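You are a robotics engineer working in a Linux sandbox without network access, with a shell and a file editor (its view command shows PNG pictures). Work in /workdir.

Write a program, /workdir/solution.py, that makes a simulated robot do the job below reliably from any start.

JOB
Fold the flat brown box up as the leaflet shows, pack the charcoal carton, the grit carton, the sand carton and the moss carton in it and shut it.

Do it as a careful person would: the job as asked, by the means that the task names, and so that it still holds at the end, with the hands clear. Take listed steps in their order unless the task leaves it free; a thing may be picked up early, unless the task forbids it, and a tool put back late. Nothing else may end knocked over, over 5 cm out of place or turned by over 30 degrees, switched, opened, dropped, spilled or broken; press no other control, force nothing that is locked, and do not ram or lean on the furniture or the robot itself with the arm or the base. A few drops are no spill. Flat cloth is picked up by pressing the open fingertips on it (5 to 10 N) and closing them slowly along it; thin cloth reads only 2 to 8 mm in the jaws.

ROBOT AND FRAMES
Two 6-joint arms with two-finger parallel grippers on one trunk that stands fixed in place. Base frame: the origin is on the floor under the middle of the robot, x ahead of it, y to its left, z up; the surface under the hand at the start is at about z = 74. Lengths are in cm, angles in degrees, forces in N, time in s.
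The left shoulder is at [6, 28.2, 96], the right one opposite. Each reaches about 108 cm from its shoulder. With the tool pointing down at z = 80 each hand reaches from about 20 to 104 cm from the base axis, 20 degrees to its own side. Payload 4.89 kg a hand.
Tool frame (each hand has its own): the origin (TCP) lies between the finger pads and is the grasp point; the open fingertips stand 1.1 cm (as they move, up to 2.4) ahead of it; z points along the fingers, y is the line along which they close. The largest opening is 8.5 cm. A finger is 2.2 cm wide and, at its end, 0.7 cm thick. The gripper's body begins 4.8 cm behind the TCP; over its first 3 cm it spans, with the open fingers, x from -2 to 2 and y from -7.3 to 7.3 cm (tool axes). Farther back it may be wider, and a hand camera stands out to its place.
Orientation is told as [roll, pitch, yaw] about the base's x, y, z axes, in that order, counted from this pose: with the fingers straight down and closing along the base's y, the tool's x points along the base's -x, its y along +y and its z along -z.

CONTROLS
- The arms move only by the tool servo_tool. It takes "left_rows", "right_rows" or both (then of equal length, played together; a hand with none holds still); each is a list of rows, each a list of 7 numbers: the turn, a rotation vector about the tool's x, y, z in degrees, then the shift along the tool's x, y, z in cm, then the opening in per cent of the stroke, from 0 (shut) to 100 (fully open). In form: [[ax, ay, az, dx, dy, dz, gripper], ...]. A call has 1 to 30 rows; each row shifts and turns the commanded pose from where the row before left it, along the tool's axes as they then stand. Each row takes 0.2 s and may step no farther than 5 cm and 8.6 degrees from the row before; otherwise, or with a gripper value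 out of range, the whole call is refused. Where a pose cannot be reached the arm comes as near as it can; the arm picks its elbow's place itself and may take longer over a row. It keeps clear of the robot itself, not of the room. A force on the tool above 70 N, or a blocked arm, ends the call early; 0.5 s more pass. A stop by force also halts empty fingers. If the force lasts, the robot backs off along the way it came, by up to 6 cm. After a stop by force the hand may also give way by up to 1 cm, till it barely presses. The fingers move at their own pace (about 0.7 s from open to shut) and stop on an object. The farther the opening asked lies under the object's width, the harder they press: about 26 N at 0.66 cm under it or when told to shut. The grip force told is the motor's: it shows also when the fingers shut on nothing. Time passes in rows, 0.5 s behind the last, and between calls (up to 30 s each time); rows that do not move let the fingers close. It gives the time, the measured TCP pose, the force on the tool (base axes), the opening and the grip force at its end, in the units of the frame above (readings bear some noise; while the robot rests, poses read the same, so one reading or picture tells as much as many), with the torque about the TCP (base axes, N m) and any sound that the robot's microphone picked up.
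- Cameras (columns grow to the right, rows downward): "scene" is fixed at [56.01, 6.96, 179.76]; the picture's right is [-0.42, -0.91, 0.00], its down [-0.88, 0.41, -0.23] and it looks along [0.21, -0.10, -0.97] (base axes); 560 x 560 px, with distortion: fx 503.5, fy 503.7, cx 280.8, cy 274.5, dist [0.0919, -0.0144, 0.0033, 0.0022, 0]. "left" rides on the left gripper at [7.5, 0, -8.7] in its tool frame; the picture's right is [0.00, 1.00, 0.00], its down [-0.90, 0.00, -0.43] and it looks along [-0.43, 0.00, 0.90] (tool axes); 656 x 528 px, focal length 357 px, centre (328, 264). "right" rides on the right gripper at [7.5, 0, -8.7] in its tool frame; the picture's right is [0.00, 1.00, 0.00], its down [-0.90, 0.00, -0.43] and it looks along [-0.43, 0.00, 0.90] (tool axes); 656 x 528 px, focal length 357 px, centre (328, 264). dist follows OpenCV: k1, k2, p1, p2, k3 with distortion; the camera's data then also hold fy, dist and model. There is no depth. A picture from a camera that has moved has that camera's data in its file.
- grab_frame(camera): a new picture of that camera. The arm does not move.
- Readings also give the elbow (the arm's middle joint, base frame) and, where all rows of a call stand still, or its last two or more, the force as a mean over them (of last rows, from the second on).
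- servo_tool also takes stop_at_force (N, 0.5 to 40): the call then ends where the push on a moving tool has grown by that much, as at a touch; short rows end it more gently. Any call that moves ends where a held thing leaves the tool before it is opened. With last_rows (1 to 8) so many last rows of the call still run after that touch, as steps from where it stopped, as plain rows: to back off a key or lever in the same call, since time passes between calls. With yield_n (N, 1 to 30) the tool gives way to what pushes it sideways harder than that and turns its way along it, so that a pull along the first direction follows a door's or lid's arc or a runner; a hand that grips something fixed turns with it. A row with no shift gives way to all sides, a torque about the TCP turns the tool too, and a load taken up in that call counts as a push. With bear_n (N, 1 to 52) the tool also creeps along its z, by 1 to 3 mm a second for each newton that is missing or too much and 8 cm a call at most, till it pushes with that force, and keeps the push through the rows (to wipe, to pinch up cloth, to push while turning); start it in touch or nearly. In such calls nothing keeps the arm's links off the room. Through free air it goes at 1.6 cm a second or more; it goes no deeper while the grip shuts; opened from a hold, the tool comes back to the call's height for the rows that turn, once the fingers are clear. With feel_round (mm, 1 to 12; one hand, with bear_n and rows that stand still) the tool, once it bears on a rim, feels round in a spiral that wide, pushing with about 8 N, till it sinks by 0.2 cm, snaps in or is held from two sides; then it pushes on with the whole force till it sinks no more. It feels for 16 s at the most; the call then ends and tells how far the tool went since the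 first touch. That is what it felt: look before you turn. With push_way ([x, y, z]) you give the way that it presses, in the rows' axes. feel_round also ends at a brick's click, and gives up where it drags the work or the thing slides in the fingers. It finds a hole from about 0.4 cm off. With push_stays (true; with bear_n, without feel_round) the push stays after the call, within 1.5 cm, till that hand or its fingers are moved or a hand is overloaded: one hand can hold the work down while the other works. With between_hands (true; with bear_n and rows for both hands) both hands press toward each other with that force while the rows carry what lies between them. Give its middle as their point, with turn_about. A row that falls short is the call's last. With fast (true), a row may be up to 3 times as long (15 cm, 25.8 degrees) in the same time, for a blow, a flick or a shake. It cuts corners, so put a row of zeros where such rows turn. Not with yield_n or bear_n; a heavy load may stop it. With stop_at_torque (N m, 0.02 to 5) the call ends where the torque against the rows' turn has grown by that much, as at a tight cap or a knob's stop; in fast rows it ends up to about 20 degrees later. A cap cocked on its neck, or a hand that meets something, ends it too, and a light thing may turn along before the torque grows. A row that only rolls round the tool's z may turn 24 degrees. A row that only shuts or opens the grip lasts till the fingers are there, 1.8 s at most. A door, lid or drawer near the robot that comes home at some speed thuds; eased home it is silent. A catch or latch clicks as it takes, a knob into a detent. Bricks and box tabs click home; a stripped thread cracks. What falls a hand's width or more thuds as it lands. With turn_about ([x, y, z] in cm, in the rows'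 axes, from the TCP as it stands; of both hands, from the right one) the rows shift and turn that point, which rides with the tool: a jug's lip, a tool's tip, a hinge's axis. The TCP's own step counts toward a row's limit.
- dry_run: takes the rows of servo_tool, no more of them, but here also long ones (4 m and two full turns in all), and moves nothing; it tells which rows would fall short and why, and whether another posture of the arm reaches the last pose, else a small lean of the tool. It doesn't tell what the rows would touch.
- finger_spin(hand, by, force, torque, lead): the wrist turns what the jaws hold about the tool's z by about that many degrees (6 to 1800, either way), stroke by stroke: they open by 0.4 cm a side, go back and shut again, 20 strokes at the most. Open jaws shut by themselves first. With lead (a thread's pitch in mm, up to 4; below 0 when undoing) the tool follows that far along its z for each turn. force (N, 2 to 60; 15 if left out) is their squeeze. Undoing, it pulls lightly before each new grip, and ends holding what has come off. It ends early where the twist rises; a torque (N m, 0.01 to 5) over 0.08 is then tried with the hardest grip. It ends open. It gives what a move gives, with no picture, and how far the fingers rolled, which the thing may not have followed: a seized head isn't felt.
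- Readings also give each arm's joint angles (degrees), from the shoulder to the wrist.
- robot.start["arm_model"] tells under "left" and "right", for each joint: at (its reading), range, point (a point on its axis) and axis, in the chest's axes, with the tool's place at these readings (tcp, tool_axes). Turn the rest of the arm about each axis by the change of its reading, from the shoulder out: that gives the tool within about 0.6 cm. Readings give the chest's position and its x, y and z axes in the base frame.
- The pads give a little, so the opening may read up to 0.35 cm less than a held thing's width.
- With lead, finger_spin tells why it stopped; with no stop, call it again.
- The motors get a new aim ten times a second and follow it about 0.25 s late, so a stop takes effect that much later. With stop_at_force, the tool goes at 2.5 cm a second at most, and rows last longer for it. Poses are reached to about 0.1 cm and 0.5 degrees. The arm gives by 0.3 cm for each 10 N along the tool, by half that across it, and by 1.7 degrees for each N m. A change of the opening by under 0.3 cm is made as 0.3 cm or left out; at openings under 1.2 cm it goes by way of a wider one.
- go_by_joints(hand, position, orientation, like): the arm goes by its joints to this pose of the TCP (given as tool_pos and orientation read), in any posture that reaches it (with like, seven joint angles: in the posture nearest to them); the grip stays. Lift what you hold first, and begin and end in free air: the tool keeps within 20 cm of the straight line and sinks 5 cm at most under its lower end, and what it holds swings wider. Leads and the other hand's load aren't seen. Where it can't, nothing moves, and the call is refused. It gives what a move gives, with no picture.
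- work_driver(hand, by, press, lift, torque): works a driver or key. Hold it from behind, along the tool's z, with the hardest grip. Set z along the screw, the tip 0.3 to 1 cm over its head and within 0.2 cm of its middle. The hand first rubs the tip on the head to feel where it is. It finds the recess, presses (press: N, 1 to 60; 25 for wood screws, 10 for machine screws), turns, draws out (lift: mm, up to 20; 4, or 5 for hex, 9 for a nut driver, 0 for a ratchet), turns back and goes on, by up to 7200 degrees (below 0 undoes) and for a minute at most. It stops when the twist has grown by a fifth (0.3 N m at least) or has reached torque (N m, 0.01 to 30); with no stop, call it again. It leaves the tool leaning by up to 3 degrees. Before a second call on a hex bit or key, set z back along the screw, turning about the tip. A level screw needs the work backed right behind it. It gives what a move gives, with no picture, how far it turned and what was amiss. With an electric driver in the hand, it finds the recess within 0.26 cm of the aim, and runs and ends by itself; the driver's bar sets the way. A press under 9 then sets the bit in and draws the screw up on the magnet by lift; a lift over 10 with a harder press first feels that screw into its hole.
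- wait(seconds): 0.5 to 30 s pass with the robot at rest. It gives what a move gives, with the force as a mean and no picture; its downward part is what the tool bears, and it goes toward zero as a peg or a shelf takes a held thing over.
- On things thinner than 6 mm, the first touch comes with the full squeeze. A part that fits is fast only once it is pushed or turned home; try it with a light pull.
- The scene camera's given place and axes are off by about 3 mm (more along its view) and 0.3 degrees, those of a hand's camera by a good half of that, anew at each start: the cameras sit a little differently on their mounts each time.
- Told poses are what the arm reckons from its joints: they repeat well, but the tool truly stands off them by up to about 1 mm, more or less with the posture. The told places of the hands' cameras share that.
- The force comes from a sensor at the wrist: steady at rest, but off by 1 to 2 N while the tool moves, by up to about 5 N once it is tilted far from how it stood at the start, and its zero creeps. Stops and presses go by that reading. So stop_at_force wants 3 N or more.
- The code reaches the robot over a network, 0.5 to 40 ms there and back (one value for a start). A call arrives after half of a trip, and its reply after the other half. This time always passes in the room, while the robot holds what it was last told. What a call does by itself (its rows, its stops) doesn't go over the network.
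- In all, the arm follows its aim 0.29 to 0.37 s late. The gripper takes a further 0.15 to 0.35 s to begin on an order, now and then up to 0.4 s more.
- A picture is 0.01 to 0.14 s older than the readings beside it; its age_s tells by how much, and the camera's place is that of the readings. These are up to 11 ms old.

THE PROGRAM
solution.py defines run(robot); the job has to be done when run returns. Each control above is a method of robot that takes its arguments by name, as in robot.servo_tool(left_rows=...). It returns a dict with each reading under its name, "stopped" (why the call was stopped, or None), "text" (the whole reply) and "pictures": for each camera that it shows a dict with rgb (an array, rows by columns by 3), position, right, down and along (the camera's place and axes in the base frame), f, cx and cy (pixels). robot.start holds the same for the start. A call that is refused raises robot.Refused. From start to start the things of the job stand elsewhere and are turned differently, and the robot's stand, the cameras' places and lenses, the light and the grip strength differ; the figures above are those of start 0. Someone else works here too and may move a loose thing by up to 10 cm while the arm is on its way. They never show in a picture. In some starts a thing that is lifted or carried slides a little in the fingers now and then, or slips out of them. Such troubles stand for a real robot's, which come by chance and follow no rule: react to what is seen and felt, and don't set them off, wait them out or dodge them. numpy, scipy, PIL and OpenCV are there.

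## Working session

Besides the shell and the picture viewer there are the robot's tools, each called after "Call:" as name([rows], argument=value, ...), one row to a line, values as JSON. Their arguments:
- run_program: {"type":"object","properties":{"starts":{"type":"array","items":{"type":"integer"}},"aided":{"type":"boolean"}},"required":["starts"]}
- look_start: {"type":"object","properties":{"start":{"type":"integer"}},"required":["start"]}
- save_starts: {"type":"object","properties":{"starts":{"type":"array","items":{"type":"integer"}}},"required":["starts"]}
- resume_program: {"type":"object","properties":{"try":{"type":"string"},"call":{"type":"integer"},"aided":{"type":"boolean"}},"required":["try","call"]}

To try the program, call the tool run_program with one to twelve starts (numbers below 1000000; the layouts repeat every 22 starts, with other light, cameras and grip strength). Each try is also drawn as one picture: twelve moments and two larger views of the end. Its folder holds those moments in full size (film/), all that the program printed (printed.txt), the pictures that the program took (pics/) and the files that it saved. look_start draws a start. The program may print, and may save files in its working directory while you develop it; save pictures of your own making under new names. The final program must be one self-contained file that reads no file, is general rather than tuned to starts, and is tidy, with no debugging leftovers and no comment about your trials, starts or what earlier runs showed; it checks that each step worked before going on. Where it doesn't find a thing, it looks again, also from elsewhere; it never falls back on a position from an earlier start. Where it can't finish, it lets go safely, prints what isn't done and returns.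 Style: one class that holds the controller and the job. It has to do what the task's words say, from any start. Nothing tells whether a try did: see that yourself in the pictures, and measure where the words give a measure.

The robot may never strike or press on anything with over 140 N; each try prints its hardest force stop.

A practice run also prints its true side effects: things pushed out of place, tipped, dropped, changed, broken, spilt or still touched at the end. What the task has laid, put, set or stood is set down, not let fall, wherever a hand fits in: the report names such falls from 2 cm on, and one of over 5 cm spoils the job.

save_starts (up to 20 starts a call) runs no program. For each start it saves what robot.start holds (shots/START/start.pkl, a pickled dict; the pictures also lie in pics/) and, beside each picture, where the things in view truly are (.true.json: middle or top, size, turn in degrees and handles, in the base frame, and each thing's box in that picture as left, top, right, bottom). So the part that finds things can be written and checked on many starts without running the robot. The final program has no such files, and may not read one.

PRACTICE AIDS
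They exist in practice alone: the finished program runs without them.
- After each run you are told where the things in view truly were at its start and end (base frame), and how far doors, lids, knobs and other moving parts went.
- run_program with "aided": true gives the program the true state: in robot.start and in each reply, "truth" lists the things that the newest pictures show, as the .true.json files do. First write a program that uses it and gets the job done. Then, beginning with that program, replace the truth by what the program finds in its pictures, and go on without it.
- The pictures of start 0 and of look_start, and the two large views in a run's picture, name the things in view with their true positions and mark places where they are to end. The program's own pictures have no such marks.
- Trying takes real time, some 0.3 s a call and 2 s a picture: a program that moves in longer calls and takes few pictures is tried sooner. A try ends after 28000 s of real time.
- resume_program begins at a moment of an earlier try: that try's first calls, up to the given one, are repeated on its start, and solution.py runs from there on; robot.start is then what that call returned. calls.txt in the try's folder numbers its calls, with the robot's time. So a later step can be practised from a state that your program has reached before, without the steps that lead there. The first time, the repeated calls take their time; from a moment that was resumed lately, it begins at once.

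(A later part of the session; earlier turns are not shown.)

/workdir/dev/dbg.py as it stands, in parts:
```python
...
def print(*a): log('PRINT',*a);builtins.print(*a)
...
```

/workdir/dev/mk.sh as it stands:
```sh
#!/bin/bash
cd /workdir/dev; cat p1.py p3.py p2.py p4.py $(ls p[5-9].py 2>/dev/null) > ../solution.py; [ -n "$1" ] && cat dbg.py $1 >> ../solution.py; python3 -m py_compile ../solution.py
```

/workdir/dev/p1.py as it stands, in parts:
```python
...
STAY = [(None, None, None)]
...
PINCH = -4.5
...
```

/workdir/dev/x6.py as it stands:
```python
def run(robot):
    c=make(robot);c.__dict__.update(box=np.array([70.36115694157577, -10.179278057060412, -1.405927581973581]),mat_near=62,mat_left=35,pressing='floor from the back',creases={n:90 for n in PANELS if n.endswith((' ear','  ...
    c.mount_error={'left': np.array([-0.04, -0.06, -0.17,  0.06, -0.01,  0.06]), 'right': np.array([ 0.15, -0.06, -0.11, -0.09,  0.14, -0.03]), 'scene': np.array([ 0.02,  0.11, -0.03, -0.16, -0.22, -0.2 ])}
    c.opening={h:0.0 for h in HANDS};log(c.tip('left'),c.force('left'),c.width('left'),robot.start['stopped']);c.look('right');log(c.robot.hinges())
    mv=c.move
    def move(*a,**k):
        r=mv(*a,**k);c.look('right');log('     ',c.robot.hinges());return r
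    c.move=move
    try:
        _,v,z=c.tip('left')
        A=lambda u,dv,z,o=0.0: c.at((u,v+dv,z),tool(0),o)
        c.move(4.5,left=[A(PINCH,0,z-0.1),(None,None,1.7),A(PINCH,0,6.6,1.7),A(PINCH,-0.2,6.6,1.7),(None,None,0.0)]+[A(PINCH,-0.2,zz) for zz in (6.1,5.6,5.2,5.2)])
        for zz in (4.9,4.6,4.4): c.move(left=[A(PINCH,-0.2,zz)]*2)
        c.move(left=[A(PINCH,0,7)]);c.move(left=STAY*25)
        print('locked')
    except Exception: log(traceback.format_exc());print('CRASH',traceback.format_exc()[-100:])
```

```bash
cd /workdir/dev; cat p1.py; cat p6.py
```

```text
"""Fold the flat brown box as its leaflet shows, pack the four cartons in it and shut it.

Places on the box are given in the box frame: the origin lies on the table under the middle of
the box's floor, u points away from the robot, v from the lid to the front wall and z up.
Lengths are in cm, angles in degrees and forces in N.
"""
from itertools import permutations, product

import cv2
import numpy as np
from scipy.spatial.transform import Rotation

TABLE = 74.0
UP = np.array([0.0, 0.0, 1.0])
FRONT, BACK = (0, 1), (0, -1)
HANDS = ("left", "right")
CAMERAS = ("left", "right", "scene")
TOOL_DOWN = np.diag([-1.0, 1.0, -1.0])
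STROKE = 8.5
STAY = [(None, None, None)]
SHOULDER = {"left": (6.0, 42.0, 96.0), "right": (6.0, -42.0, 96.0)}
# Balls round a hand's camera, finger links, body and wrist: (middle in the tool frame, radius).
HAND_PARTS = [((8, 0, -9.7), 2.5), ((0, 5.5, -7), 2), ((0, -5.5, -7), 2),
              ((-4, 0, -10), 2), ((0, 0, -14), 4.3), ((0, 0, -25), 4.5)]

# The top view that pictures are resampled to: rows run along x, columns along y.
CELL = 0.25
GRID = np.stack(np.meshgrid(np.arange(50, 116, CELL), np.arange(-78, 52, CELL), indexing="ij"), -1)

CARTON = np.array([6.2, 4.4, 2.1])
# The cartons' colours as (blueness, greenness), and the places in the box, both in packing order.
CARTON_COLOUR = {"charcoal": (0.0, 0.0), "grit": (1.1, 0.05), "sand": (-1.8, 0.75), "moss": (0.0, 0.75)}
SLOTS = [(3.3, -3.8), (-3.3, -3.8), (3.3, 3.3), (-3.3, 3.3)]
MAT_COLOUR, CARD_COLOUR = (0.3, 0.06), (-0.7, 0.06)

# Each panel: the panel it hangs on, the way it points when flat, and its corners as
# (distance that way, place along the crease). The first corner lies on the crease.
CARD, FLUTE = 0.3, 0.76
SIDE = [(8.65, -8.35), (13.95, -8.35), (13.95, 8.35), (8.65, 8.35)]
EAR = np.array([(8.35, 8.95), (14.2, 8.95), (14.2, 12.75), (12.25, 13.8), (8.35, 13.8)])
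WALL = [(8.65, -8.7), (13.95, -8.7), (13.95, 8.7), (8.65, 8.7)]
WING = [(8.25, -14.6), (11.2, -16.4), (12.7, -19.7), (12.7, -27.9), (8.25, -29.5)]
PANELS = {
    "floor": (None, FRONT, [(-8.65, -8.65), (8.65, -8.65), (8.65, 8.65), (-8.65, 8.65)]),
    "near side": ("floor", (-1, 0), SIDE),
    "far side": ("floor", (1, 0), SIDE),
    "near back ear": ("near side", BACK, EAR * (1, -1)),
    "far back ear": ("far side", BACK, EAR),
    "near front ear": ("near side", FRONT, EAR * (1, -1)),
    "far front ear": ("far side", FRONT, EAR),
    "front wall": ("floor", FRONT, WALL),
    "wall top": ("front wall", FRONT, [(13.95, -8.4), (14.65, -8.3), (14.65, 8.3), (13.95, 8.4)]),
    "inner wall": ("wall top", FRONT, [(14.65, -8.3), (19.7, -8.1), (19.7, 8.1), (14.65, 8.3)]),
    "back wall": ("floor", BACK, WALL),
    "lid": ("back wall", BACK, [(13.95, -8.25), (30.25, -8.25), (30.25, 8.25), (13.95, 8.25)]),
    "near wing": ("lid", (-1, 0), WING),
    "far wing": ("lid", (1, 0), WING),
    "flap": ("lid", BACK, [(30.25, -7.7), (34.75, -6.5), (34.75, 6.5), (30.25, 7.7)]),
}
PINCH = -4.5
COVER = ("back wall", "lid", "near wing", "far wing", "flap")
TRAY = tuple(name for name in PANELS if name not in COVER)


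def vec(x, y, z=0.0):
    return np.array([x, y, z], float)


def sin(angle):
    return np.sin(np.radians(angle))


def cos(angle):
    return np.cos(np.radians(angle))


def wrap(angle, period=360):
    return (angle + period / 2) % period - period / 2


def turn(axis, angle):
    """The matrix that turns about a unit axis by an angle."""
    return Rotation.from_rotvec(np.asarray(axis, float) * angle, degrees=True).as_matrix()


def tool(yaw, lean=0, toward=FRONT):
    """Axes of a tool that points down, is turned by yaw and leans its body toward a direction."""
    return turn((-toward[1], toward[0], 0), lean) @ turn(UP, yaw) @ TOOL_DOWN


def heading(axes):
    """The yaw of a tool."""
    return np.degrees(np.arctan2(-axes[0, 1], axes[1, 1]))


def placed(points, place):
    """Points of a thing that stands on the table at place = (x, y, yaw), in the base frame."""
    return np.asarray(points, float) @ turn(UP, place[2]).T + (place[0], place[1], TABLE)


def apart(a, b):
    """The distance between two places on the table."""
    return np.hypot(a[0] - b[0], a[1] - b[1])


def block(u, v, z=(0.0,)):
    """All points with these coordinates, such as the corners of a block."""
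    return np.array([(a, b, c) for a in u for b in v for c in z], float)


CARTON_SOLID = block((-0.5, 0.5), (-0.5, 0.5), (0, 1)) * CARTON
# The ways to hold the card down: the hand, its spot and its axes, and from where the other hand looks on.
HOLDS = {
    "floor from the front": ("left", (0, 2), tool(-90, 38), (0, -22, 24), tool(90)),
    "floor from the back": ("right", (0, -3.5), tool(90, 35, BACK), (1, 18, 20), tool(0)),
    "back wall": ("right", (0, -13), tool(90, 30, BACK), (0, 10, 20), tool(0)),
    "lid": ("left", (0, -21.5), tool(0, 42), (0, -33, 20), tool(90)),
}
# Where the fingers work round the front of the flat blank, in the box frame.
FINGER_ROOM = [block((-18, 18), (-10, 16.5)), block((-9.5, 9.5), (0, 21)), block((-3, 3), (0, 24))]


class BoxPacker:
    """The arms' controller, the eyes and the job."""

    # ------------------------------------------------------------------ folding

    def pull_blank(self):
        """Slide the blank to where both hands reach all of it, its near side over the table's edge."""
        spots = np.array([(-1, 9, 0), (-1, -20, 0)])
        axes = tool(-60, 28, (-0.7, 0.7)), tool(60)
        for _ in range(8):
            if all(abs(self.bench - self.box) < (1.3, 1.8, 3)):
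                return
            self.clear_bench()
            # The fingertips slip on the card, so they go farther than it should. It turns
            # only while it slides, so the way bends to the right by as much as it has to turn.
            travel = self.to_box(placed(spots, self.bench)) - spots
            travel *= min(1.25, 18 / np.linalg.norm(travel, axis=1).max())
            bend = turn(UP, -self.box[2]) @ vec(0, -min(6, 1.5 * max(0, abs(self.box[2]) - 2)))
            shares = np.linspace(0, 1, int(np.hypot(np.linalg.norm(travel, axis=1).max(), 2 * bend[1]) / 0.8) + 3)
            steps = [(0, 1.5), (0, 0.5), (0, 0), *((s, -0.5) for s in shares), (1, -0.5), (1, 0.5), (1, 24), (1, 24)]
            points = [spots + (s - 0.1) * travel + (1 - abs(2 * s - 1)) * bend + z * UP for s, z in steps]
            ways = [[self.at(pair[i], axes[i], facing=UP) for pair in points] for i in (0, 1)]
            self.go_both(*[self.over(hand, way[0]) for hand, way in zip(HANDS, ways)])
            self.go_both(*ways)
            if not self.see_box(self.look(*CAMERAS), spread=35):
                self.find_things()
        raise RuntimeError("the blank could not be slid into reach")

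    def pin(self, hold):
        """Hold the card down with one hand while the other finds out exactly where it lies."""
        hand, spot, _, point, view = HOLDS[hold]
        other = HANDS[1 - HANDS.index(hand)]
        for _ in range(4):
            if self.pressing == hold and apart(self.tip(hand), spot) < 1.5:
                return
            self.release()
            self.go(other, self.over(other, self.at(point, view), 20))
            self.press(hold)
            self.see_box(self.look(other, "scene"))
        raise RuntimeError("the box did not stay under the holding hand")

    def inspect(self, hand, v, names):
        """Look from above whether panels that were folded stand as they should."""
        self.go(hand, self.over(hand, self.at((-2, v, 19), tool(0))) + STAY)
        picture = self.look(hand)[0]
        self.see_box([picture])
        fallen = [name for name in names if not self.stands(picture, name)]
        self.creases.update(dict.fromkeys(fallen, 0))
        if fallen:
            raise RuntimeError(f"the {' and the '.join(fallen)} did not stay up")

    def unfolded(self, names):
        return [name for name in names if self.creases.get(name) != 90]

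    def lift_edge(self, hand, spot, out, axes, push, track):
        """Bend a flat panel up: push on its edge, and let friction carry it along a track of (inward, up) steps."""
        def edge(inward, z):
            return self.at(spot - inward * out + z * UP, axes, facing=out)

        self.go(hand, self.over(hand, edge(-0.7, 1), 10))
        for harder in (0, 2, 4):
            zero, bite = self.force(hand) @ out, 0.03 * push
            # The near edges overhang the table, and a push on the far ones bends the arm upward.
            start, depth = {-1: (-0.6, -0.6), 0: (-0.2, -0.2), 1: (-0.2, -0.5)}[out[0]]
            self.go(hand, [edge(-0.7, z) for z in (0.3, start, start)])
            for _ in range(6):
                self.go(hand, [edge(bite, depth)] * 2, step=0.4)
                missing, height = push + harder - (self.force(hand) @ out - zero), self.tip(hand)[2]
                already_up = (spot - self.tip(hand)) @ out > 0.6
                if already_up or missing < 2 and height < 0.09:
                    break
                bite += np.clip(0.045 * missing, 0, 0.5)
                depth -= np.clip(height, 0, 0.3)
            self.go(hand, [edge(bite + inward, depth + z) for inward, z in track], step=0.5)
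            if already_up or self.force(hand) @ out - zero > 1.8:
                return
            self.go(hand, [edge(-1, track[-1][1])])
        raise RuntimeError("a panel's edge could not be lifted")

    def fold_over(self, name, along, push, end, dwell, drift=0.0):
        """Fold a flat panel far past upright with the right hand, so that it springs back to upright."""
        _, way, corners = PANELS[name]
        out, length, axes = vec(*way), max(d for d, _ in corners) - corners[0][0], tool(90)
        crease, radius = out * corners[0][0] + vec(0, along), 0.76 * length

        def beside(r, z, aside=0.0):
            return self.at(crease + r * out + vec(0, aside, z), axes, facing=out)

        self.lift_edge("right", crease + length * out, out, axes, push,
                       [((length - 0.6) * (1 - cos(a)), (length - 0.3) * sin(a)) for a in range(4, 57, 4)])
        # The panel now stands off the table, so the fingertips can take it again from lower down.
        self.go("right", [beside(length + 1, 0.8 * length)] + [beside(length + 0.8, 0.3)] * 2
                + [beside(length * cos(a) + CARD / 2, length * sin(a) - 1.2) for a in (21, 60)], step=0.6)
        laying = [beside(radius * cos(a) + CARD / 2 * sin(a), radius * sin(a) + CARD / 2 * (1 - cos(a)), drift)
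                  for a in np.linspace(90, end, 10)]
        self.go("right", laying + STAY * dwell, step=0.8)
        self.go("right", laying[::-3] + [beside(4, radius + 0.5, drift)], step=2)
        self.creases[name] = 90

    def raise_sides(self):
        """Fold both sides up. Their ears end splayed outward."""
        sides = ("near side", "far side")
        self.pin("floor from the front")
        for name in self.unfolded(sides):
            self.fold_over(name, along=-1, push=18, end=183, dwell=30)
        self.creases.update({name: -44 for name in PANELS if name.endswith(" ear")})
        self.inspect("right", -17, sides)

    def fold_ear(self, hand, name, lean):
        """Sweep an ear inward round its upright crease, well past square."""
        parent, (_, end), _ = PANELS[name]
        side, axes, way = PANELS[parent][1][0], tool(0, lean, (0, end)), []
        for a in np.linspace(-55, 170, 19):
            along, normal = vec(-side * sin(a), end * cos(a)), vec(side * cos(a), end * sin(a))
            crease = vec(side * 8.75, end * 8.35, np.interp(a, (40, 90), (1.1, 2.5)))
            point = crease + np.interp(a, (30, 90), (4.8, 4)) * along + CARD / 2 * normal
            way.append(self.at(point, axes, facing=normal, thick=1.25))
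        self.go(hand, self.over(hand, way[0], 8))
        self.go(hand, way + STAY * 5, step=1.3)
        self.go(hand, way[:12:-2] + [(way[14][0] + 6 * UP, None, None)], step=2)
        self.creases[name] = 90

    def fold_ears(self):
        """Fold the four ears in, each hand those at its own end while the other holds the floor."""
        for hold, hand, end, lean, lookout in (("floor from the front", "right", "back", 12, -17),
                                               ("floor from the back", "left", "front", 24, 16)):
            ears = self.unfolded((f"far {end} ear", f"near {end} ear"))
            if ears:
                self.pin(hold)
                for name in ears:
                    self.fold_ear(hand, name, lean)
                self.inspect(hand, lookout, ears)

    def fork(self, v, z, lean, opening):
        """The waypoint for the left hand astride the front wall, with its inner fingertip at (v, z)."""
        axes = tool(0, lean)
        return self.at(vec(PINCH, v, z) + axes[:, 1] * opening / 2, axes, opening)

    def raise_front_wall(self):
        """Bend the front wall's free end off the table, wedge the fingers under it and lead the whole wall up."""
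        # A light push and a high track break the upper crease of the wall itself, and spare the inner wall's.
        self.creases["wall top"] = 28
        self.lift_edge("left", vec(0, 19.7), vec(*FRONT), tool(0), 13,
                       [(0.04, 0.9), (0.16, 1.8), (0.62, 3.5), (1.2, 4.3), (1.8, 5), (2.7, 5.2), (3.2, 5.3)])
        self.go("left", [self.at((0, 21.3, 5), tool(0))] + [self.fork(21.6, 0.75, 30, 0)] * 3, step=1)
        zero = self.force("left")
        self.go("left", [self.fork(v, z, 30, 0) for v, z in ((19, 0.75), (15.6, 1.7))], step=0.8)
        self.go("left", [self.fork(9.2 + 6.7 * cos(a), 6.7 * sin(a), 30, 0) for a in range(25, 101, 5)], step=0.6)
        if np.linalg.norm((self.force("left") - zero)[1:]) < 1.5:
            raise RuntimeError("the front wall did not come up")
        self.creases["front wall"] = 90

    def roll_front_wall(self):
        """Roll the inner wall down over the ears with one finger while the other backs the front wall."""
        def rolled(angle):
            top, lean = min(angle - 10, 97), np.interp(angle, (50, 90, 155), (24, 18, 0))
            v = 8.65 - 0.7 * sin(top) - 4.5 * sin(angle) + CARD / 2 * cos(angle)
            z = 5.45 + 0.7 * cos(top) + 4.5 * cos(angle) + CARD / 2 * sin(angle)
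            return self.fork(v, z, lean, (np.interp(angle, (85, 105), (9.1, 8.75)) - v) / cos(lean))

        self.pin("floor from the back")
        if "inner wall" in self.creases:
            # The wall has sprung half open, and comes upright again when its inner part is pushed down.
            way = [self.fork(8.65 + 6.8 * cos(a), 6.8 * sin(a), 45 - a / 5, 5.3) for a in range(60, 136, 5)]
            self.go("left", self.over("left", way[0], 13))
        else:
            self.raise_front_wall()
            way = [self.fork(8.6 - o * cos(24), 6.8 + o * sin(24), 24, o) for o in np.linspace(0.5, 4.3, 8)]
            way += [rolled(angle) for angle in range(55, 101, 5)]
        self.move(0.6, left=way)
        self.creases.update({"wall top": 90, "inner wall": 90})
        for angle in range(108, 159, 10):
            self.move(0.6, left=[rolled(angle - 5), rolled(angle)])
        # A slight pull upward lets the tabs ride over the floor to their slots.
        for pull in (0, 0.3, 0.6):
            for v, z, opening in ((7.1, 1.7, 1.7), (7.5, 1.9, 1.3), (8.3, 1.9, 0)):
                self.move(0.4, left=[self.fork(v, z + pull, 0, opening)] * 3)
            if 0.7 < self.width("left") < 1.1:
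                return
        self.move(left=[(None, None, 7)] + STAY)
        raise RuntimeError("the inner wall did not come down against the front wall")

    def lock_tabs(self):
        """Ease the tabs into their slots, and press on the double wall's top till both have clicked."""
        _, v, z = self.tip("left")
        for down, opening in ((0.4, 0), (0.5, 1.3), (0.5, 2.6)):
            self.move(0.4, left=[self.at((PINCH, v, z - down), tool(0), opening)] * 3)
        self.go("left", [self.at((PINCH, v, 7), tool(0), 2.6)], step=2)
        for u in (0, -4, 4):
            above = self.at((u, v - 0.2, 7), tool(0))
            self.go("left", [above] * 3 + [self.at((u, v - 0.2, 4.4), tool(0))] * 5 + [above], step=0.5)
            if self.clicks >= 2:
                return
        raise RuntimeError("the tabs did not click home")

    def fold_front_wall(self):
        """Raise the front wall, roll it over the ears and lock it."""
        self.roll_front_wall()
        self.lock_tabs()

    def make_room_for_lid(self):
        """Slide the box leftward by its front wall, so that both hands can get at the lid."""
        grip = (PINCH, 8.3, 1.5)
        self.go("left", self.over("left", self.at(grip, tool(0), 3.0), 8), step=2)
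        self.release()
        self.move(left=[(None, None, 0.0)] + STAY)
        self.go("right", self.over("right", self.at((0, -16, 24), tool(90))))
        goal = self.box = self.bench + (0.7, 10, 0)
        self.move(left=[self.at(grip, tool(0))] + STAY, step=1.5)
        self.let_go("left")
        if not self.see_box(self.look("right", "scene")) or apart(self.box, goal) > 2.5:
            raise RuntimeError("the box did not come along")

    def raise_back_wall(self):
        """Crease the back wall: it stays pinned to the table while the tray is stood up against it."""
        def tray_at(angle, gap=-0.45):
            normal = vec(0, cos(angle), sin(angle))
            point = vec(0, -8.65, CARD / 2) + (17.45 + gap) * normal + 2.5 * vec(0, -sin(angle), cos(angle))
            return self.at(point, tool(0, 30), facing=normal)

        self.pin("back wall")
        self.go("left", [self.at((0, 12, 8), tool(0, 30)), tray_at(0, 1), tray_at(0, 0), tray_at(0)])
        self.go("left", [tray_at(a) for a in range(5, 96, 5)] + STAY * 15)
        stood = self.force("left")[2] > 4
        self.go("left", [tray_at(a) for a in range(90, 44, -5)])
        self.go("left", [tray_at(45, 2), tray_at(45, 8)])
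        if not stood:
            raise RuntimeError("the back wall was not creased")
        self.creases["back wall"] = 22

    def fold_wings_and_flap(self):
        """Fold the lid's two wings and its flap in while the left hand holds the lid flat."""
        self.pin("lid")
        for name in self.unfolded(("near wing", "far wing")):
            self.fold_over(name, along=-22.5, push=15, end=174, dwell=5, drift=-3)
            self.go("right", [self.at((u, -32, 8), tool(90)) for u in (self.tip("right")[0], 13)])
        for name in self.unfolded(("flap",)):
            self.fold_over(name, along=0, push=15, end=155, dwell=5)
        self.inspect("right", -35, ("near wing", "far wing", "flap"))
        self.release()
        self.go("left", [self.at((0, -10, 20), tool(0, 30))])
```

```bash
cd /workdir/dev; cat p3.py; cat p7.py
```

```text
    def __init__(self, robot):
        self.robot = robot
        self.reading = robot.start
        self.aim = {hand: self.pose(hand) for hand in HANDS}
        self.opening = {hand: float(np.clip(self.width(hand), 0, STROKE)) for hand in HANDS}
        self.pressing = None
        self.mount_error = {camera: np.zeros(6) for camera in CAMERAS}
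        self.box = np.array([80.0, -10.0, 0.0])  # Till the box is found, this only aims the cameras.
        self.creases = {}
        self.clicks = 0
        self.cartons = {}
        self.stray = None  # The carton that has slipped from the fingers or won't be gripped, and may not lie flat.
        self.mat_near = self.mat_left = self.bench = None

    # ------------------------------------------------------------------ moving

    def pose(self, hand):
        """A tool's measured position, and its axes as columns."""
        axes = Rotation.from_euler("xyz", self.reading[hand + "_orientation"], degrees=True).as_matrix()
        return np.array(self.reading[hand + "_tool_pos"], float), axes @ TOOL_DOWN

    def width(self, hand):
        return self.reading[hand + "_width"]

    def force(self, hand):
        """The force on a tool, in the box's axes."""
        return turn(UP, -self.box[2]) @ self.reading[hand + "_force"]

    @staticmethod
    def tip_length(opening):
        """How far the fingertips stand ahead of the TCP."""
        return np.interp(opening, [1.7, 3.4, 4.7, 6.0, 7.2, 8.5], [2.38, 2.3, 2.13, 1.88, 1.52, 1.06])

    def tip(self, hand):
        """The middle of a hand's fingertips, in the box frame."""
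        position, axes = self.pose(hand)
        return self.to_box(position + axes[:, 2] * self.tip_length(self.width(hand)))

    def to_box(self, point):
        return (point - vec(*self.box[:2], TABLE)) @ turn(UP, self.box[2])

    def at(self, point, axes, opening=0.0, facing=None, thick=0.66):
        """The waypoint that puts the fingertips at a point of the box frame.

        With facing, they just touch the plane through the point that faces that way.
        """
        point = vec(*point)
        if facing is not None:
            point = point + vec(*facing) * (abs(axes.T @ vec(*facing)) @ (1.1, thick, 0))
        return placed(point - axes[:, 2] * self.tip_length(opening), self.box), turn(UP, self.box[2]) @ axes, opening

    def over(self, hand, goal, height=10):
        """Waypoints that go up till the fingertips are at that height, across, and down to the goal.

        A wide turn goes by way of the wrist's middle.
        """
        poses = self.aim[hand], goal[:2]
        here, there = (self.within_reach(hand, vec(*p[:2], max(p[2], TABLE + 2.4 + height)), axes) for p, axes in poses)
        yaws = [heading(axes) for _, axes in poses]
        axes = tool(np.mean(yaws))
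        halfway = [(self.within_reach(hand, (here + there) / 2, axes), axes, goal[2])] * int(np.ptp(yaws) > 150)
        return [(here, None, None), *halfway, (there, *goal[1:]), goal]

    def within_reach(self, hand, position, axes):
        """A position in free air, drawn toward the shoulder as far as the arm needs it to be."""
        inward = vec(*SHOULDER[hand][:2], position[2]) - position
        return position + inward / np.linalg.norm(inward) * 1.2 * max(0, 1.5 - self.spare_reach(hand, position, axes))

    def rows(self, hand, waypoints, step):
        """Rows through (position, axes, opening) waypoints; None keeps a part as it was."""
        (position, axes), opening, rows = self.aim[hand], self.opening[hand], []
        for goal in waypoints:
            now = position, axes, opening
            target, target_axes, opening = (old if new is None else new for old, new in zip(now, goal))
            spin = Rotation.from_matrix(axes.T @ target_axes).as_rotvec(degrees=True)
            count = max(1, int(np.ceil(max(np.linalg.norm(target - position) / step, np.linalg.norm(spin) / 8.4))))
            shift = (target - position) / count
            for _ in range(count):
                row = [*map(float, spin / count), *map(float, axes.T @ shift), float(100 * opening / STROKE)]
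                position, axes = position + shift, axes @ turn(spin, 1 / count)
                rows.append((row, position, axes, opening))
        return rows

    def move(self, step=4.5, left=None, right=None, **options):
        """Take one hand or both through waypoints. Tells whether they went all the way."""
        plan = {hand: self.rows(hand, way, step) for hand, way in zip(HANDS, (left, right)) if way}
        length = max(map(len, plan.values()))
        for rows in plan.values():
            rows += [([0.0] * 6 + rows[-1][0][6:], *rows[-1][1:])] * (length - len(rows))
        for first in range(0, length, 30):
            part = {hand: rows[first:first + 30] for hand, rows in plan.items()}
            self.reading = self.robot.servo_tool(
                **{hand + "_rows": [row[0] for row in rows] for hand, rows in part.items()}, **options)
            self.clicks += sum(line.count("click") for line in self.reading["text"].splitlines() if "heard" in line)
            arrived = not self.reading["stopped"]
            for hand, rows in part.items():
                _, position, axes, self.opening[hand] = rows[-1]
                give = 0.8 + 0.06 * np.linalg.norm(self.force(hand))
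                short = np.linalg.norm(self.pose(hand)[0] - position) > give
                self.aim[hand] = self.pose(hand) if short or self.reading["stopped"] else (position, axes)
                arrived = arrived and not short
            if not arrived:
                return False
        return True

    def go(self, hand, waypoints, step=4.5, **options):
        """Take a hand through waypoints on which nothing should stop it."""
        if not self.move(step, **{hand: waypoints}, **options):
            raise RuntimeError(f"the {hand} hand was held up ({self.reading['stopped'] or 'out of reach'})")

    def go_both(self, left, right, step=4.5):
        if not self.move(step, left, right):
            raise RuntimeError(f"the hands were held up ({self.reading['stopped'] or 'out of reach'})")

    def bear(self, hand, waypoints, force, **options):
        """Take a hand through waypoints while it pushes down with a force."""
        downward = list(map(float, self.aim[hand][1].T @ -UP))
        self.move(0.6, **{hand: waypoints}, bear_n=force, push_way=downward, **options)
        self.aim[hand] = self.pose(hand)

    def press(self, hold):
        """Pin the card to the table with the shut fingertips, and keep it so."""
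        hand, spot, axes = HOLDS[hold][:3]
        self.go(hand, self.over(hand, self.at((*spot, 2), axes, facing=UP), 17))
        self.go(hand, [self.at((*spot, 0.6), axes, facing=UP)])
        self.bear(hand, STAY * 5, 35, push_stays=True)
        self.pressing = hold
        if self.force(hand)[2] < 20:
            raise RuntimeError(f"the {hand} hand got no hold on the card")

    def lift_off(self, hand):
        """End a downward push. The arm has given under it, so it first has to unbend."""
        position, axes = self.aim[hand]
        self.aim[hand] = (position - 1.8 * UP, axes)
        self.move(1.2, **{hand: [(position + 6 * UP, None, None)] + STAY})
        self.aim[hand] = self.pose(hand)

    def release(self):
        """Stop pinning the card."""
        if self.pressing:
            hand, self.pressing = HOLDS[self.pressing][0], None
            self.lift_off(hand)

    @staticmethod
    def forearm_end(hand, position, axes):
        """Where an arm's forearm ends for a pose of its tool."""
        wrist = position - 24.25 * axes[:, 2]
        x, y = wrist[:2] - SHOULDER[hand][:2]
        offset = 13.7 * np.sign(SHOULDER[hand][1])
        pan = np.degrees(np.arctan2(y, x) + np.arcsin(offset / np.hypot(x, y)))
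        aside = vec(-sin(pan), cos(pan))
        link = np.cross(axes[:, 2], aside)
        return wrist - 10 * link / np.linalg.norm(link) + offset * aside

    def spare_reach(self, hand, position, axes):
        """How much farther an arm could stretch than it has to for a pose of its tool."""
        return 81.7 - np.linalg.norm(self.forearm_end(hand, position, axes) - SHOULDER[hand])

    def shut(self):
        """Swing the lid over with the right hand; the left backs the box and then tucks the flap in."""
        def on_end(angle, lean):
            axes = tool(90, lean, BACK)
            end = vec(0, -13.5, 2.3) + 16 * vec(0, -cos(angle), sin(angle))
            return self.at(end + axes @ (1.1, 0, 2), axes)

        def on_lid(angle):
            wall = np.interp(angle, (22, 106, 135, 160), (24, 30, 62, 88))
            crease = vec(0, -8.65 - 5.3 * cos(wall), CARD / 2 + 5.3 * sin(wall))
            normal = vec(0, -sin(angle), -cos(angle))
            point = crease + 12 * vec(0, -cos(angle), sin(angle)) + CARD / 2 * normal
            return self.at(point, tool(90, 30, BACK), facing=normal)

        def fence(v, z):
            return self.at((0, v, z), tool(-90, 45), 6.0, facing=FRONT)

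        self.go_both(self.over("left", fence(10.5, 4.5)) + [fence(8.9, 4.5)],
                     self.over("right", self.at((0, -33, 2.5), tool(90)), 18))
        self.go("right", [on_end(*step) for step in ((7, 0), (14, 0), (22, 0), (32, 0), (42, 5), (52, 15), (62, 25))]
                + [on_lid(a) for a in (70, 85, 100)], step=2)
        self.creases.update({"back wall": 45, "lid": 40})
        self.go("right", [on_lid(a) for a in (112, 124, 136, 148, 161.5)], step=1)
        self.go("left", [fence(10.5, 4.5), fence(10.5, 7.5), fence(7.1, 6.9)], step=1)
        self.go("right", [on_lid(168.5)], step=0.5)
        self.go("left", [fence(12, 7.5)])
        self.go("right", [on_lid(a) for a in (175, 182.5)] + STAY * 25, step=0.5)
        self.go("right", [on_lid(165)], step=0.7)
        self.go_both([self.at((0, 24, 16), tool(-90, 30), 6.0)], [self.at((0, -22, 18), tool(90))])
        pictures = []
        for v in (9, -1):
            self.go("left", self.over("left", self.at((-2, v, 20), tool(0), STROKE), 20) + STAY * 5)
            pictures += self.look("left")
        if self.lid_tilt(pictures) > 5:
            raise RuntimeError("the lid did not stay down")

    # ------------------------------------------------------------------ the job

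    def withdraw(self):
        """Set down or let go of whatever the hands hold or press, and lift them clear."""
        self.release()
        for hand in HANDS:
            if self.width(hand) > max(self.opening[hand] + 0.5, CARTON[1] - 0.6):
                self.set_down(hand, TABLE + 2.5)
            self.move(**{hand: [(None, None, min(STROKE, self.width(hand) + 1.2))] + STAY})
            self.move(**{hand: self.over(hand, (*self.aim[hand], None), 24)[:1]})

    def attempt(self, step):
        """Do a step. After a setback, let go, see where things are now and try again."""
        for again in range(4):
            try:
                if again and self.bench is not None:
                    self.find_things()
                    if not self.creases:
                        self.pull_blank()
                    if "front wall" not in self.creases:
                        self.clear_bench()
                step()
                return True
            except (RuntimeError, ValueError, self.robot.Refused) as setback:
                print(f"Setback: {setback}.")
                self.withdraw()
        return False

    def work(self):
        """Do the steps in the leaflet's order, each only after the one before has worked."""
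        steps = [
            ("finding the box and the cartons", self.get_bearings),
            ("sliding the blank into reach", self.pull_blank),
            ("raising the sides", self.raise_sides),
            ("folding the ears in", self.fold_ears),
            ("raising the front wall and rolling it over till its tabs click", self.fold_front_wall),
            ("making room for the lid", self.make_room_for_lid),
            ("raising the back wall", self.raise_back_wall),
            ("folding the wings and the flap in", self.fold_wings_and_flap),
            ("packing the cartons", self.pack),
            ("shutting the lid", self.shut),
        ]
        for number, (_, step) in enumerate(steps):
            if not self.attempt(step):
                print(f"Not done: {', '.join(name for name, _ in steps[number:])}.")
                return
        print("The box is folded, packed and shut.")


def run(robot):
    BoxPacker(robot).work()
```

```bash
cd /workdir/dev; cat dbg.py; cat x5.py; python3 - <<'E'
s=open('x6.py').read()
a=s.index("        c.move(4.5,left=[A(PINCH,0,z-0.1)")
b=s.index("        print('locked')")
s=s[:a]+'''        c.move(4.5,left=[A(PINCH,0,z-0.1),(None,None,1.7),A(PINCH,0,6.6,1.7),A(0,-0.2,6.6,1.7),(None,None,0.0)]+[A(0,-0.2,zz) for zz in (6.1,5.6,5.2,5.2)])
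        for zz in (4.8,4.4,4.1,3.8,3.5):
            c.move(left=[A(0,-0.2,zz)]*2)
            if c.clicks>=2: break
        c.move(left=[A(0,0,7)]);c.move(left=STAY*25)
'''+s[b:]
open('x6.py','w').write(s)
E
./mk.sh x6.py
```

```text
# ---------------- dev only
import sys,pickle,builtins,traceback
np.set_printoptions(precision=2,suppress=True,linewidth=200)
_f=open('log.txt','w')
def log(*a):
    _f.write(' '.join(map(str,a))+'\n');_f.flush()
def print(*a): log('PRINT',*a);builtins.print(*a)
class Spy:
    def __init__(s,r): s.r=r;s.start=r.start;s.Refused=r.Refused;s.T={};s.n=0;s.note(r.start);s.pics=[];s.job=None
    def note(s,r):
        t=r.get('truth') or []
        for x in (t if isinstance(t,list) else t['things']): s.T[x['name']]=x
    def hinges(s):
        b=s.T.get('flat brown box')
        if not b: return ''
        return f"true {b['centre']} {wrap(b['yaw']-180):.0f} tilt {b['tilt']} "+' '.join(''.join(w[0] for w in n[15:].split()).upper()+'=%.1f'%t['now'] for n,t in sorted(s.T.items()) if 'now' in t and 'box' in n and abs(t['now'])>1)
    def where(s): return '>'.join(f'{f.name}:{f.lineno}' for f in traceback.extract_stack()[:-2] if f.filename==__file__ and f.name not in('move','go','go_both','run','<listcomp>','look','wrapped'))[-60:]
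    def grab_frame(s,camera):
        r=s.r.grab_frame(camera=camera);s.n+=1;s.note(r);j=s.job
        s.pics.append(dict(n=s.n,cam=camera,where=s.where(),T=dict(s.T),box=j.box.copy(),creases=dict(j.creases),width={h:j.width(h) for h in HANDS},mat=(j.mat_near,j.mat_left),packed={},mount=dict(j.mount_error),pressing=j.pressing,clicks=j.clicks,bench=j.bench,cartons=dict(j.cartons)))
        pickle.dump(s.pics,open('pics.pkl','wb'))
        return r
    def wait(s,**k): s.n+=1;return s.r.wait(**k)
    def servo_tool(s,**k):
        r=s.r.servo_tool(**k);s.n+=1;j=s.job;j.reading=r
        o=f"{s.n} t={r['time_s']:.0f} {s.where()}"
        for h in HANDS:
            if h+'_rows' in k: o+=f" {h[0]} {j.tip(h)} F{j.force(h).round(1)} w{j.width(h)}"
        if j.pressing and HOLDS[j.pressing][0]+'_rows' not in k: o+=f' pin{j.force(HOLDS[j.pressing][0]).round()}'.replace('.','')
        x=[l for l in r['text'].split('\n') if any(w in l for w in('heard','leant','short'))]
        log(o,r['stopped'] or '',*x)
        return r
def _wrap(name,after):
    f=getattr(BoxPacker,name)
    def wrapped(s,*a,**k):
        r=f(s,*a,**k);after(s,r,*a);return r
    setattr(BoxPacker,name,wrapped)
_wrap('see_box',lambda s,r,*a:log('  BOX',r,s.box,s.robot.hinges()))
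_wrap('see_cartons',lambda s,r,*a:log('  CARTONS',r,*[f"{k} {p}"+(f" e{p[:2]-s.robot.T[k+' carton']['centre'][:2]}" if k+' carton' in s.robot.T else '') for k,p in s.cartons.items()]))
_wrap('stands',lambda s,r,p,n:log('  STANDS',n,r))
_wrap('lid_tilt',lambda s,r,*a:log('  LID',r,s.robot.hinges()))
def make(robot):
    spy=Spy(robot);spy.job=BoxPacker(spy);return spy.job
def run(robot):
    c=make(robot);c.__dict__.update(box=np.array([70.36115694157577, -10.179278057060412, -1.405927581973581]),mat_near=62,mat_left=35,pressing='floor from the back',creases={n:90 for n in PANELS if n.endswith((' ear',' side'))},bench=np.array([69,-10.36,0]))
    c.mount_error={'left': np.array([-0.04, -0.06, -0.17,  0.06, -0.01,  0.06]), 'right': np.array([ 0.15, -0.06, -0.11, -0.09,  0.14, -0.03]), 'scene': np.array([ 0.02,  0.11, -0.03, -0.16, -0.22, -0.2 ])}
    c.opening={h:0.0 for h in HANDS};log(c.tip('left'),c.force('left'),c.width('left'),robot.start['stopped']);c.look('right');log(c.robot.hinges())
    mv=c.move
    def move(*a,**k):
        r=mv(*a,**k);c.look('right');log('     ',c.robot.hinges());return r
    c.move=move
    try:
        c.lock_tabs()
        print('locked')
    except Exception: log(traceback.format_exc());print('CRASH',traceback.format_exc()[-100:])
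```

Call:
resume_program(try="102_start303", call=81, aided=true)

```text
start 303: the program ran to its end; ended at 205 s after 17 calls; force stops 0; side effects: kit box is still touched; picture: runs/111_start303/film.png
truly, at the start (base frame, cm): flat brown box middle [80.2, -7.4, 74.2], turned 174.0 degrees; charcoal carton middle [66.6, 17.3, 75.0], turned 89.0 degrees; flat brown box inside top [80.2, -7.6, 74.3], turned 174.0 degrees; grit carton middle [83.5, 19.6, 75.0], turned -45.0 degrees; sand carton middle [81.2, 35.5, 75.0], turned -126.0 degrees; moss carton middle [99.5, 21.7, 75.0], turned -151.0 degrees; finial middle [68.2, 43.4, 75.4], turned -90.0 degrees; finial middle [68.2, 48.0, 75.4], turned -90.0 degrees; finial middle [72.8, 43.4, 75.4], turned -90.0 degrees; finial middle [72.8, 48.0, 75.4], turned -90.0 degrees; corner post middle [81.8, 46.5, 81.9], turned -90.0 degrees; flat brown box right back ear middle [67.8, -17.5, 74.2], turned to -0.0 degrees (shut 90.0, open 0.0); flat brown box right side middle [68.9, -6.3, 74.2], turned to -0.0 degrees (shut 90.0, open 0.0); corner post middle [86.4, 46.5, 81.9], turned -90.0 degrees; flat brown box right lid wing middle [67.8, -28.8, 74.1], turned to -0.0 degrees (shut 90.0, open 0.0); flat brown box right front ear middle [70.1, 4.9, 74.2], turned to 0.0 degrees (shut 90.0, open 0.0)
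truly, at the end (base frame, cm): flat brown box middle [70.4, -10.3, 74.1], turned 178.0 degrees; charcoal carton middle [66.6, 17.3, 75.0], turned 89.0 degrees; flat brown box inside top [70.4, -10.5, 74.3], turned 178.0 degrees; grit carton middle [83.5, 19.6, 75.0], turned -45.0 degrees; sand carton middle [81.2, 35.5, 75.0], turned -126.0 degrees; moss carton middle [99.5, 21.7, 75.0], turned -151.0 degrees; flat brown box inner wall middle [70.7, -1.0, 79.8], turned to 64.4 degrees (shut 90.0, open 0.0); flat brown box wall top middle [70.8, 1.5, 78.7], turned to 46.6 degrees (shut 90.0, open 0.0); flat brown box left back ear middle [75.8, -18.8, 76.8], turned to 90.5 degrees (shut 90.0, open 0.0); flat brown box right back ear middle [64.3, -18.5, 76.8], turned to 89.6 degrees (shut 90.0, open 0.0); flat brown box back wall middle [70.0, -21.7, 74.2], turned to 0.3 degrees (shut 90.0, open 0.0); flat brown box front wall middle [70.7, 0.0, 76.2], turned to 51.7 degrees (shut 90.0, open 0.0); flat brown box right front ear middle [64.9, -1.7, 76.8], turned to 88.3 degrees (shut 90.0, open 0.0); flat brown box left front ear middle [76.4, -2.2, 76.8], turned to 88.7 degrees (shut 90.0, open 0.0); flat brown box left side middle [79.0, -10.7, 76.8], turned to 89.4 degrees (shut 90.0, open 0.0); flat brown box right side middle [61.7, -10.0, 76.8], turned to 89.4 degrees (shut 90.0, open 0.0)
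truly, parts that move: flat brown box right back ear turns from 90 (shut) to 0 (open) degrees: -0 at the start, -0 to 89.6 on the way, 89.6 at the end; flat brown box right side turns from 90 (shut) to 0 (open) degrees: -0 at the start, -0 to 89.4 on the way, 89.4 at the end; flat brown box right lid wing turns from 90 (shut) to 0 (open) degrees: -0 at the start, -0 to -0 on the way, -0 at the end; flat brown box right front ear turns from 90 (shut) to 0 (open) degrees: 0 at the start, 0 to 89.7 on the way, 88.3 at the end; flat brown box inner wall turns from 90 (shut) to 0 (open) degrees: 110.6 at the start, 64.4 to 110.6 on the way, 64.4 at the end; flat brown box front wall turns from 90 (shut) to 0 (open) degrees: 90 at the start, 51.7 to 90.1 on the way, 51.7 at the end; flat brown box wall top turns from 90 (shut) to 0 (open) degrees: 69.4 at the start, 46.6 to 69.5 on the way, 46.6 at the end; flat brown box left back ear turns from 90 (shut) to 0 (open) degrees: 90.5 at the start, 90.5 to 90.5 on the way, 90.5 at the end
locked
```

```bash
cd /workdir/dev; cat $(ls -d ../runs/1*_start303|tail -1)/log.txt
```

```text
[-4.53  8.23  1.64] [-1.14 -2.63 -8.  ] 0.95 None
true [70.3, -10.3, 74.1] -2 tilt 0 FW=90.0 IW=110.6 LBE=90.5 LS=89.4 RBE=89.6 RFE=89.6 RS=89.4 WT=69.4
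2 t=193  l [0.07 8.08 5.78] F[-1.8  0.8  6.3] w0.0 pin[-4  1 34] 
      true [70.3, -10.3, 74.1] -2 tilt 0 FW=89.9 IW=109.2 LBE=90.5 LS=89.4 RBE=89.6 RFE=89.6 RS=89.4 WT=69.4
4 t=194  l [0.08 8.07 5.76] F[-1.7  1.3 14.4] w0.0 pin[-3  1 34] 
      true [70.3, -10.3, 74.1] -2 tilt 0 FW=89.9 IW=109.2 LBE=90.5 LS=89.4 RBE=89.6 RFE=89.6 RS=89.4 WT=69.4
6 t=195  l [0.08 8.07 5.75] F[-3.3  2.2 20.2] w0.0 pin[-3  1 34] 
      true [70.3, -10.3, 74.1] -2 tilt 0 FW=89.9 IW=109.1 LBE=90.5 LS=89.4 RBE=89.6 RFE=89.6 RS=89.4 WT=69.5
8 t=196  l [0.07 8.06 5.74] F[-4.7  3.3 26.2] w0.0 pin[-3  1 33] 
      true [70.3, -10.3, 74.1] -2 tilt 0 FW=89.9 IW=109.1 LBE=90.5 LS=89.4 RBE=89.6 RFE=89.6 RS=89.4 WT=69.5
10 t=197  l [0.09 8.05 5.73] F[-6.3  4.1 32.3] w0.0 pin[-2  0 35] 
      true [70.4, -10.3, 74.1] -2 tilt 0 FW=89.9 IW=109.1 LBE=90.5 LS=89.4 RBE=89.6 RFE=89.6 RS=89.4 WT=69.5
12 t=198  l [0.09 8.02 5.73] F[-7.3  4.8 37.6] w0.0 pin[-1  0 35] 
      true [70.4, -10.3, 74.1] -2 tilt 0 FW=90.1 IW=109.3 LBE=90.5 LS=89.4 RBE=89.6 RFE=89.7 RS=89.4 WT=69.3
14 t=199  l [0.03 8.26 7.21] F[-0.2 -0.1 -0.4] w0.0 pin[-3 -0 36] 
      true [70.4, -10.3, 74.1] -2 tilt 0 FW=89.8 IW=109.1 LBE=90.5 LS=89.4 RBE=89.6 RFE=89.6 RS=89.4 WT=69.5
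16 t=205  l [0.03 8.25 7.23] F[-0.2 -0.2 -0.2] w0.0 pin[-3  0 36] 
      true [70.4, -10.3, 74.1] -2 tilt 0 FW=51.7 IW=64.4 LBE=90.5 LFE=88.7 LS=89.4 RBE=89.6 RFE=88.3 RS=89.4 WT=46.6
PRINT locked
```

Call:
resume_program(try="104_start303", call=82, aided=true)

```text
start 303: the program ran to its end; ended at 207 s after 17 calls; force stops 0; side effects: kit box is still touched; picture: runs/112_start303/film.png
truly, at the start (base frame, cm): flat brown box middle [80.2, -7.4, 74.2], turned 174.0 degrees; charcoal carton middle [66.6, 17.3, 75.0], turned 89.0 degrees; flat brown box inside top [80.2, -7.6, 74.3], turned 174.0 degrees; grit carton middle [83.5, 19.6, 75.0], turned -45.0 degrees; sand carton middle [81.2, 35.5, 75.0], turned -126.0 degrees; moss carton middle [99.5, 21.7, 75.0], turned -151.0 degrees; finial middle [68.2, 43.4, 75.4], turned -90.0 degrees; finial middle [68.2, 48.0, 75.4], turned -90.0 degrees; finial middle [72.8, 43.4, 75.4], turned -90.0 degrees; finial middle [72.8, 48.0, 75.4], turned -90.0 degrees; corner post middle [81.8, 46.5, 81.9], turned -90.0 degrees; flat brown box right back ear middle [67.8, -17.5, 74.2], turned to -0.0 degrees (shut 90.0, open 0.0); flat brown box right side middle [68.9, -6.3, 74.2], turned to -0.0 degrees (shut 90.0, open 0.0); corner post middle [86.4, 46.5, 81.9], turned -90.0 degrees; flat brown box right lid wing middle [67.8, -28.8, 74.1], turned to -0.0 degrees (shut 90.0, open 0.0); flat brown box right front ear middle [70.1, 4.9, 74.2], turned to 0.0 degrees (shut 90.0, open 0.0)
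truly, at the end (base frame, cm): flat brown box middle [70.4, -10.3, 74.1], turned 178.0 degrees; charcoal carton middle [66.6, 17.3, 75.0], turned 89.0 degrees; flat brown box inside top [70.4, -10.5, 74.3], turned 178.0 degrees; grit carton middle [83.5, 19.6, 75.0], turned -45.0 degrees; sand carton middle [81.2, 35.5, 75.0], turned -126.0 degrees; moss carton middle [99.5, 21.7, 75.0], turned -151.0 degrees; flat brown box wall top middle [70.7, -2.0, 79.6], turned to 69.6 degrees (shut 90.0, open 0.0); flat brown box inner wall middle [70.7, -2.4, 77.1], turned to 108.4 degrees (shut 90.0, open 0.0); flat brown box left back ear middle [75.8, -18.8, 76.8], turned to 90.5 degrees (shut 90.0, open 0.0); flat brown box front wall middle [70.7, -1.7, 76.8], turned to 89.8 degrees (shut 90.0, open 0.0); flat brown box right back ear middle [64.4, -18.4, 76.8], turned to 89.6 degrees (shut 90.0, open 0.0); flat brown box back wall middle [70.0, -21.6, 74.2], turned to 0.3 degrees (shut 90.0, open 0.0); flat brown box right front ear middle [65.0, -1.8, 76.8], turned to 89.6 degrees (shut 90.0, open 0.0); flat brown box left side middle [79.0, -10.7, 76.8], turned to 90.0 degrees (shut 90.0, open 0.0); flat brown box right side middle [61.7, -10.0, 76.8], turned to 90.0 degrees (shut 90.0, open 0.0)
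truly, parts that move: flat brown box right back ear turns from 90 (shut) to 0 (open) degrees: -0 at the start, -0 to 89.6 on the way, 89.6 at the end; flat brown box right side turns from 90 (shut) to 0 (open) degrees: -0 at the start, -0 to 90 on the way, 90 at the end; flat brown box right lid wing turns from 90 (shut) to 0 (open) degrees: -0 at the start, -0 to -0 on the way, -0 at the end; flat brown box right front ear turns from 90 (shut) to 0 (open) degrees: 0 at the start, 0 to 89.6 on the way, 89.6 at the end; flat brown box inner wall turns from 90 (shut) to 0 (open) degrees: 109.7 at the start, 108.4 to 109.7 on the way, 108.4 at the end; flat brown box front wall turns from 90 (shut) to 0 (open) degrees: 90 at the start, 89.8 to 90 on the way, 89.8 at the end; flat brown box wall top turns from 90 (shut) to 0 (open) degrees: 70.3 at the start, 69.6 to 70.3 on the way, 69.6 at the end; flat brown box left back ear turns from 90 (shut) to 0 (open) degrees: 90.5 at the start, 90.5 to 90.5 on the way, 90.5 at the end
locked
```

```bash
cd /workdir/dev; cat $(ls -d ../runs/1*_start303|tail -1)/log.txt
```

```text
[-4.53  8.26  1.68] [-2.99 -0.57 -7.  ] 0.95 None
true [70.4, -10.3, 74.1] -2 tilt 0 FW=90.0 IW=109.7 LBE=90.5 LS=90.0 RBE=89.6 RFE=89.6 RS=90.0 WT=70.3
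2 t=194  l [0.05 8.1  5.78] F[-3.6  2.   6.2] w0.0 pin[-3  2 34] 
      true [70.4, -10.3, 74.1] -2 tilt 0 FW=89.8 IW=108.7 LBE=90.5 LS=90.0 RBE=89.6 RFE=89.6 RS=90.0 WT=69.6
4 t=195  l [0.06 8.09 5.76] F[-4.2  1.  14.4] w0.0 pin[-3  2 34] 
      true [70.4, -10.3, 74.1] -2 tilt 0 FW=89.8 IW=108.6 LBE=90.5 LS=90.0 RBE=89.6 RFE=89.6 RS=90.0 WT=69.6
6 t=196  l [0.07 8.09 5.74] F[-5.8  1.9 20.3] w0.0 pin[-2  2 33] 
      true [70.4, -10.3, 74.1] -2 tilt 0 FW=89.8 IW=108.6 LBE=90.5 LS=90.0 RBE=89.6 RFE=89.6 RS=90.0 WT=69.7
8 t=198  l [0.07 8.07 5.73] F[-7.2  3.1 26.8] w0.0 pin[-2  2 33] 
      true [70.4, -10.3, 74.1] -2 tilt 0 FW=89.8 IW=108.5 LBE=90.5 LS=90.0 RBE=89.6 RFE=89.6 RS=90.0 WT=69.7
10 t=199  l [0.07 8.07 5.73] F[-5.8  4.1 31.9] w0.0 pin[-1  1 35] 
      true [70.4, -10.3, 74.1] -2 tilt 0 FW=89.9 IW=108.5 LBE=90.5 LS=90.0 RBE=89.6 RFE=89.6 RS=90.0 WT=69.7
12 t=200  l [0.07 8.06 5.73] F[-9.8  4.6 38.1] w0.0 pin[-1  1 34] 
      true [70.4, -10.3, 74.1] -2 tilt 0 FW=89.9 IW=108.5 LBE=90.5 LS=90.0 RBE=89.6 RFE=89.6 RS=90.0 WT=69.7
14 t=201  l [0.04 8.29 7.22] F[-0.5 -0.2 -0.6] w0.0 pin[-3  0 36] 
      true [70.4, -10.3, 74.1] -2 tilt 0 FW=89.8 IW=108.5 LBE=90.5 LS=90.0 RBE=89.6 RFE=89.6 RS=90.0 WT=69.6
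16 t=207  l [0.04 8.29 7.24] F[-0.5 -0.2 -0.6] w0.0 pin[-3  0 36] 
      true [70.4, -10.3, 74.1] -2 tilt 0 FW=89.8 IW=108.4 LBE=90.5 LS=90.0 RBE=89.6 RFE=89.6 RS=90.0 WT=69.6
PRINT locked
```

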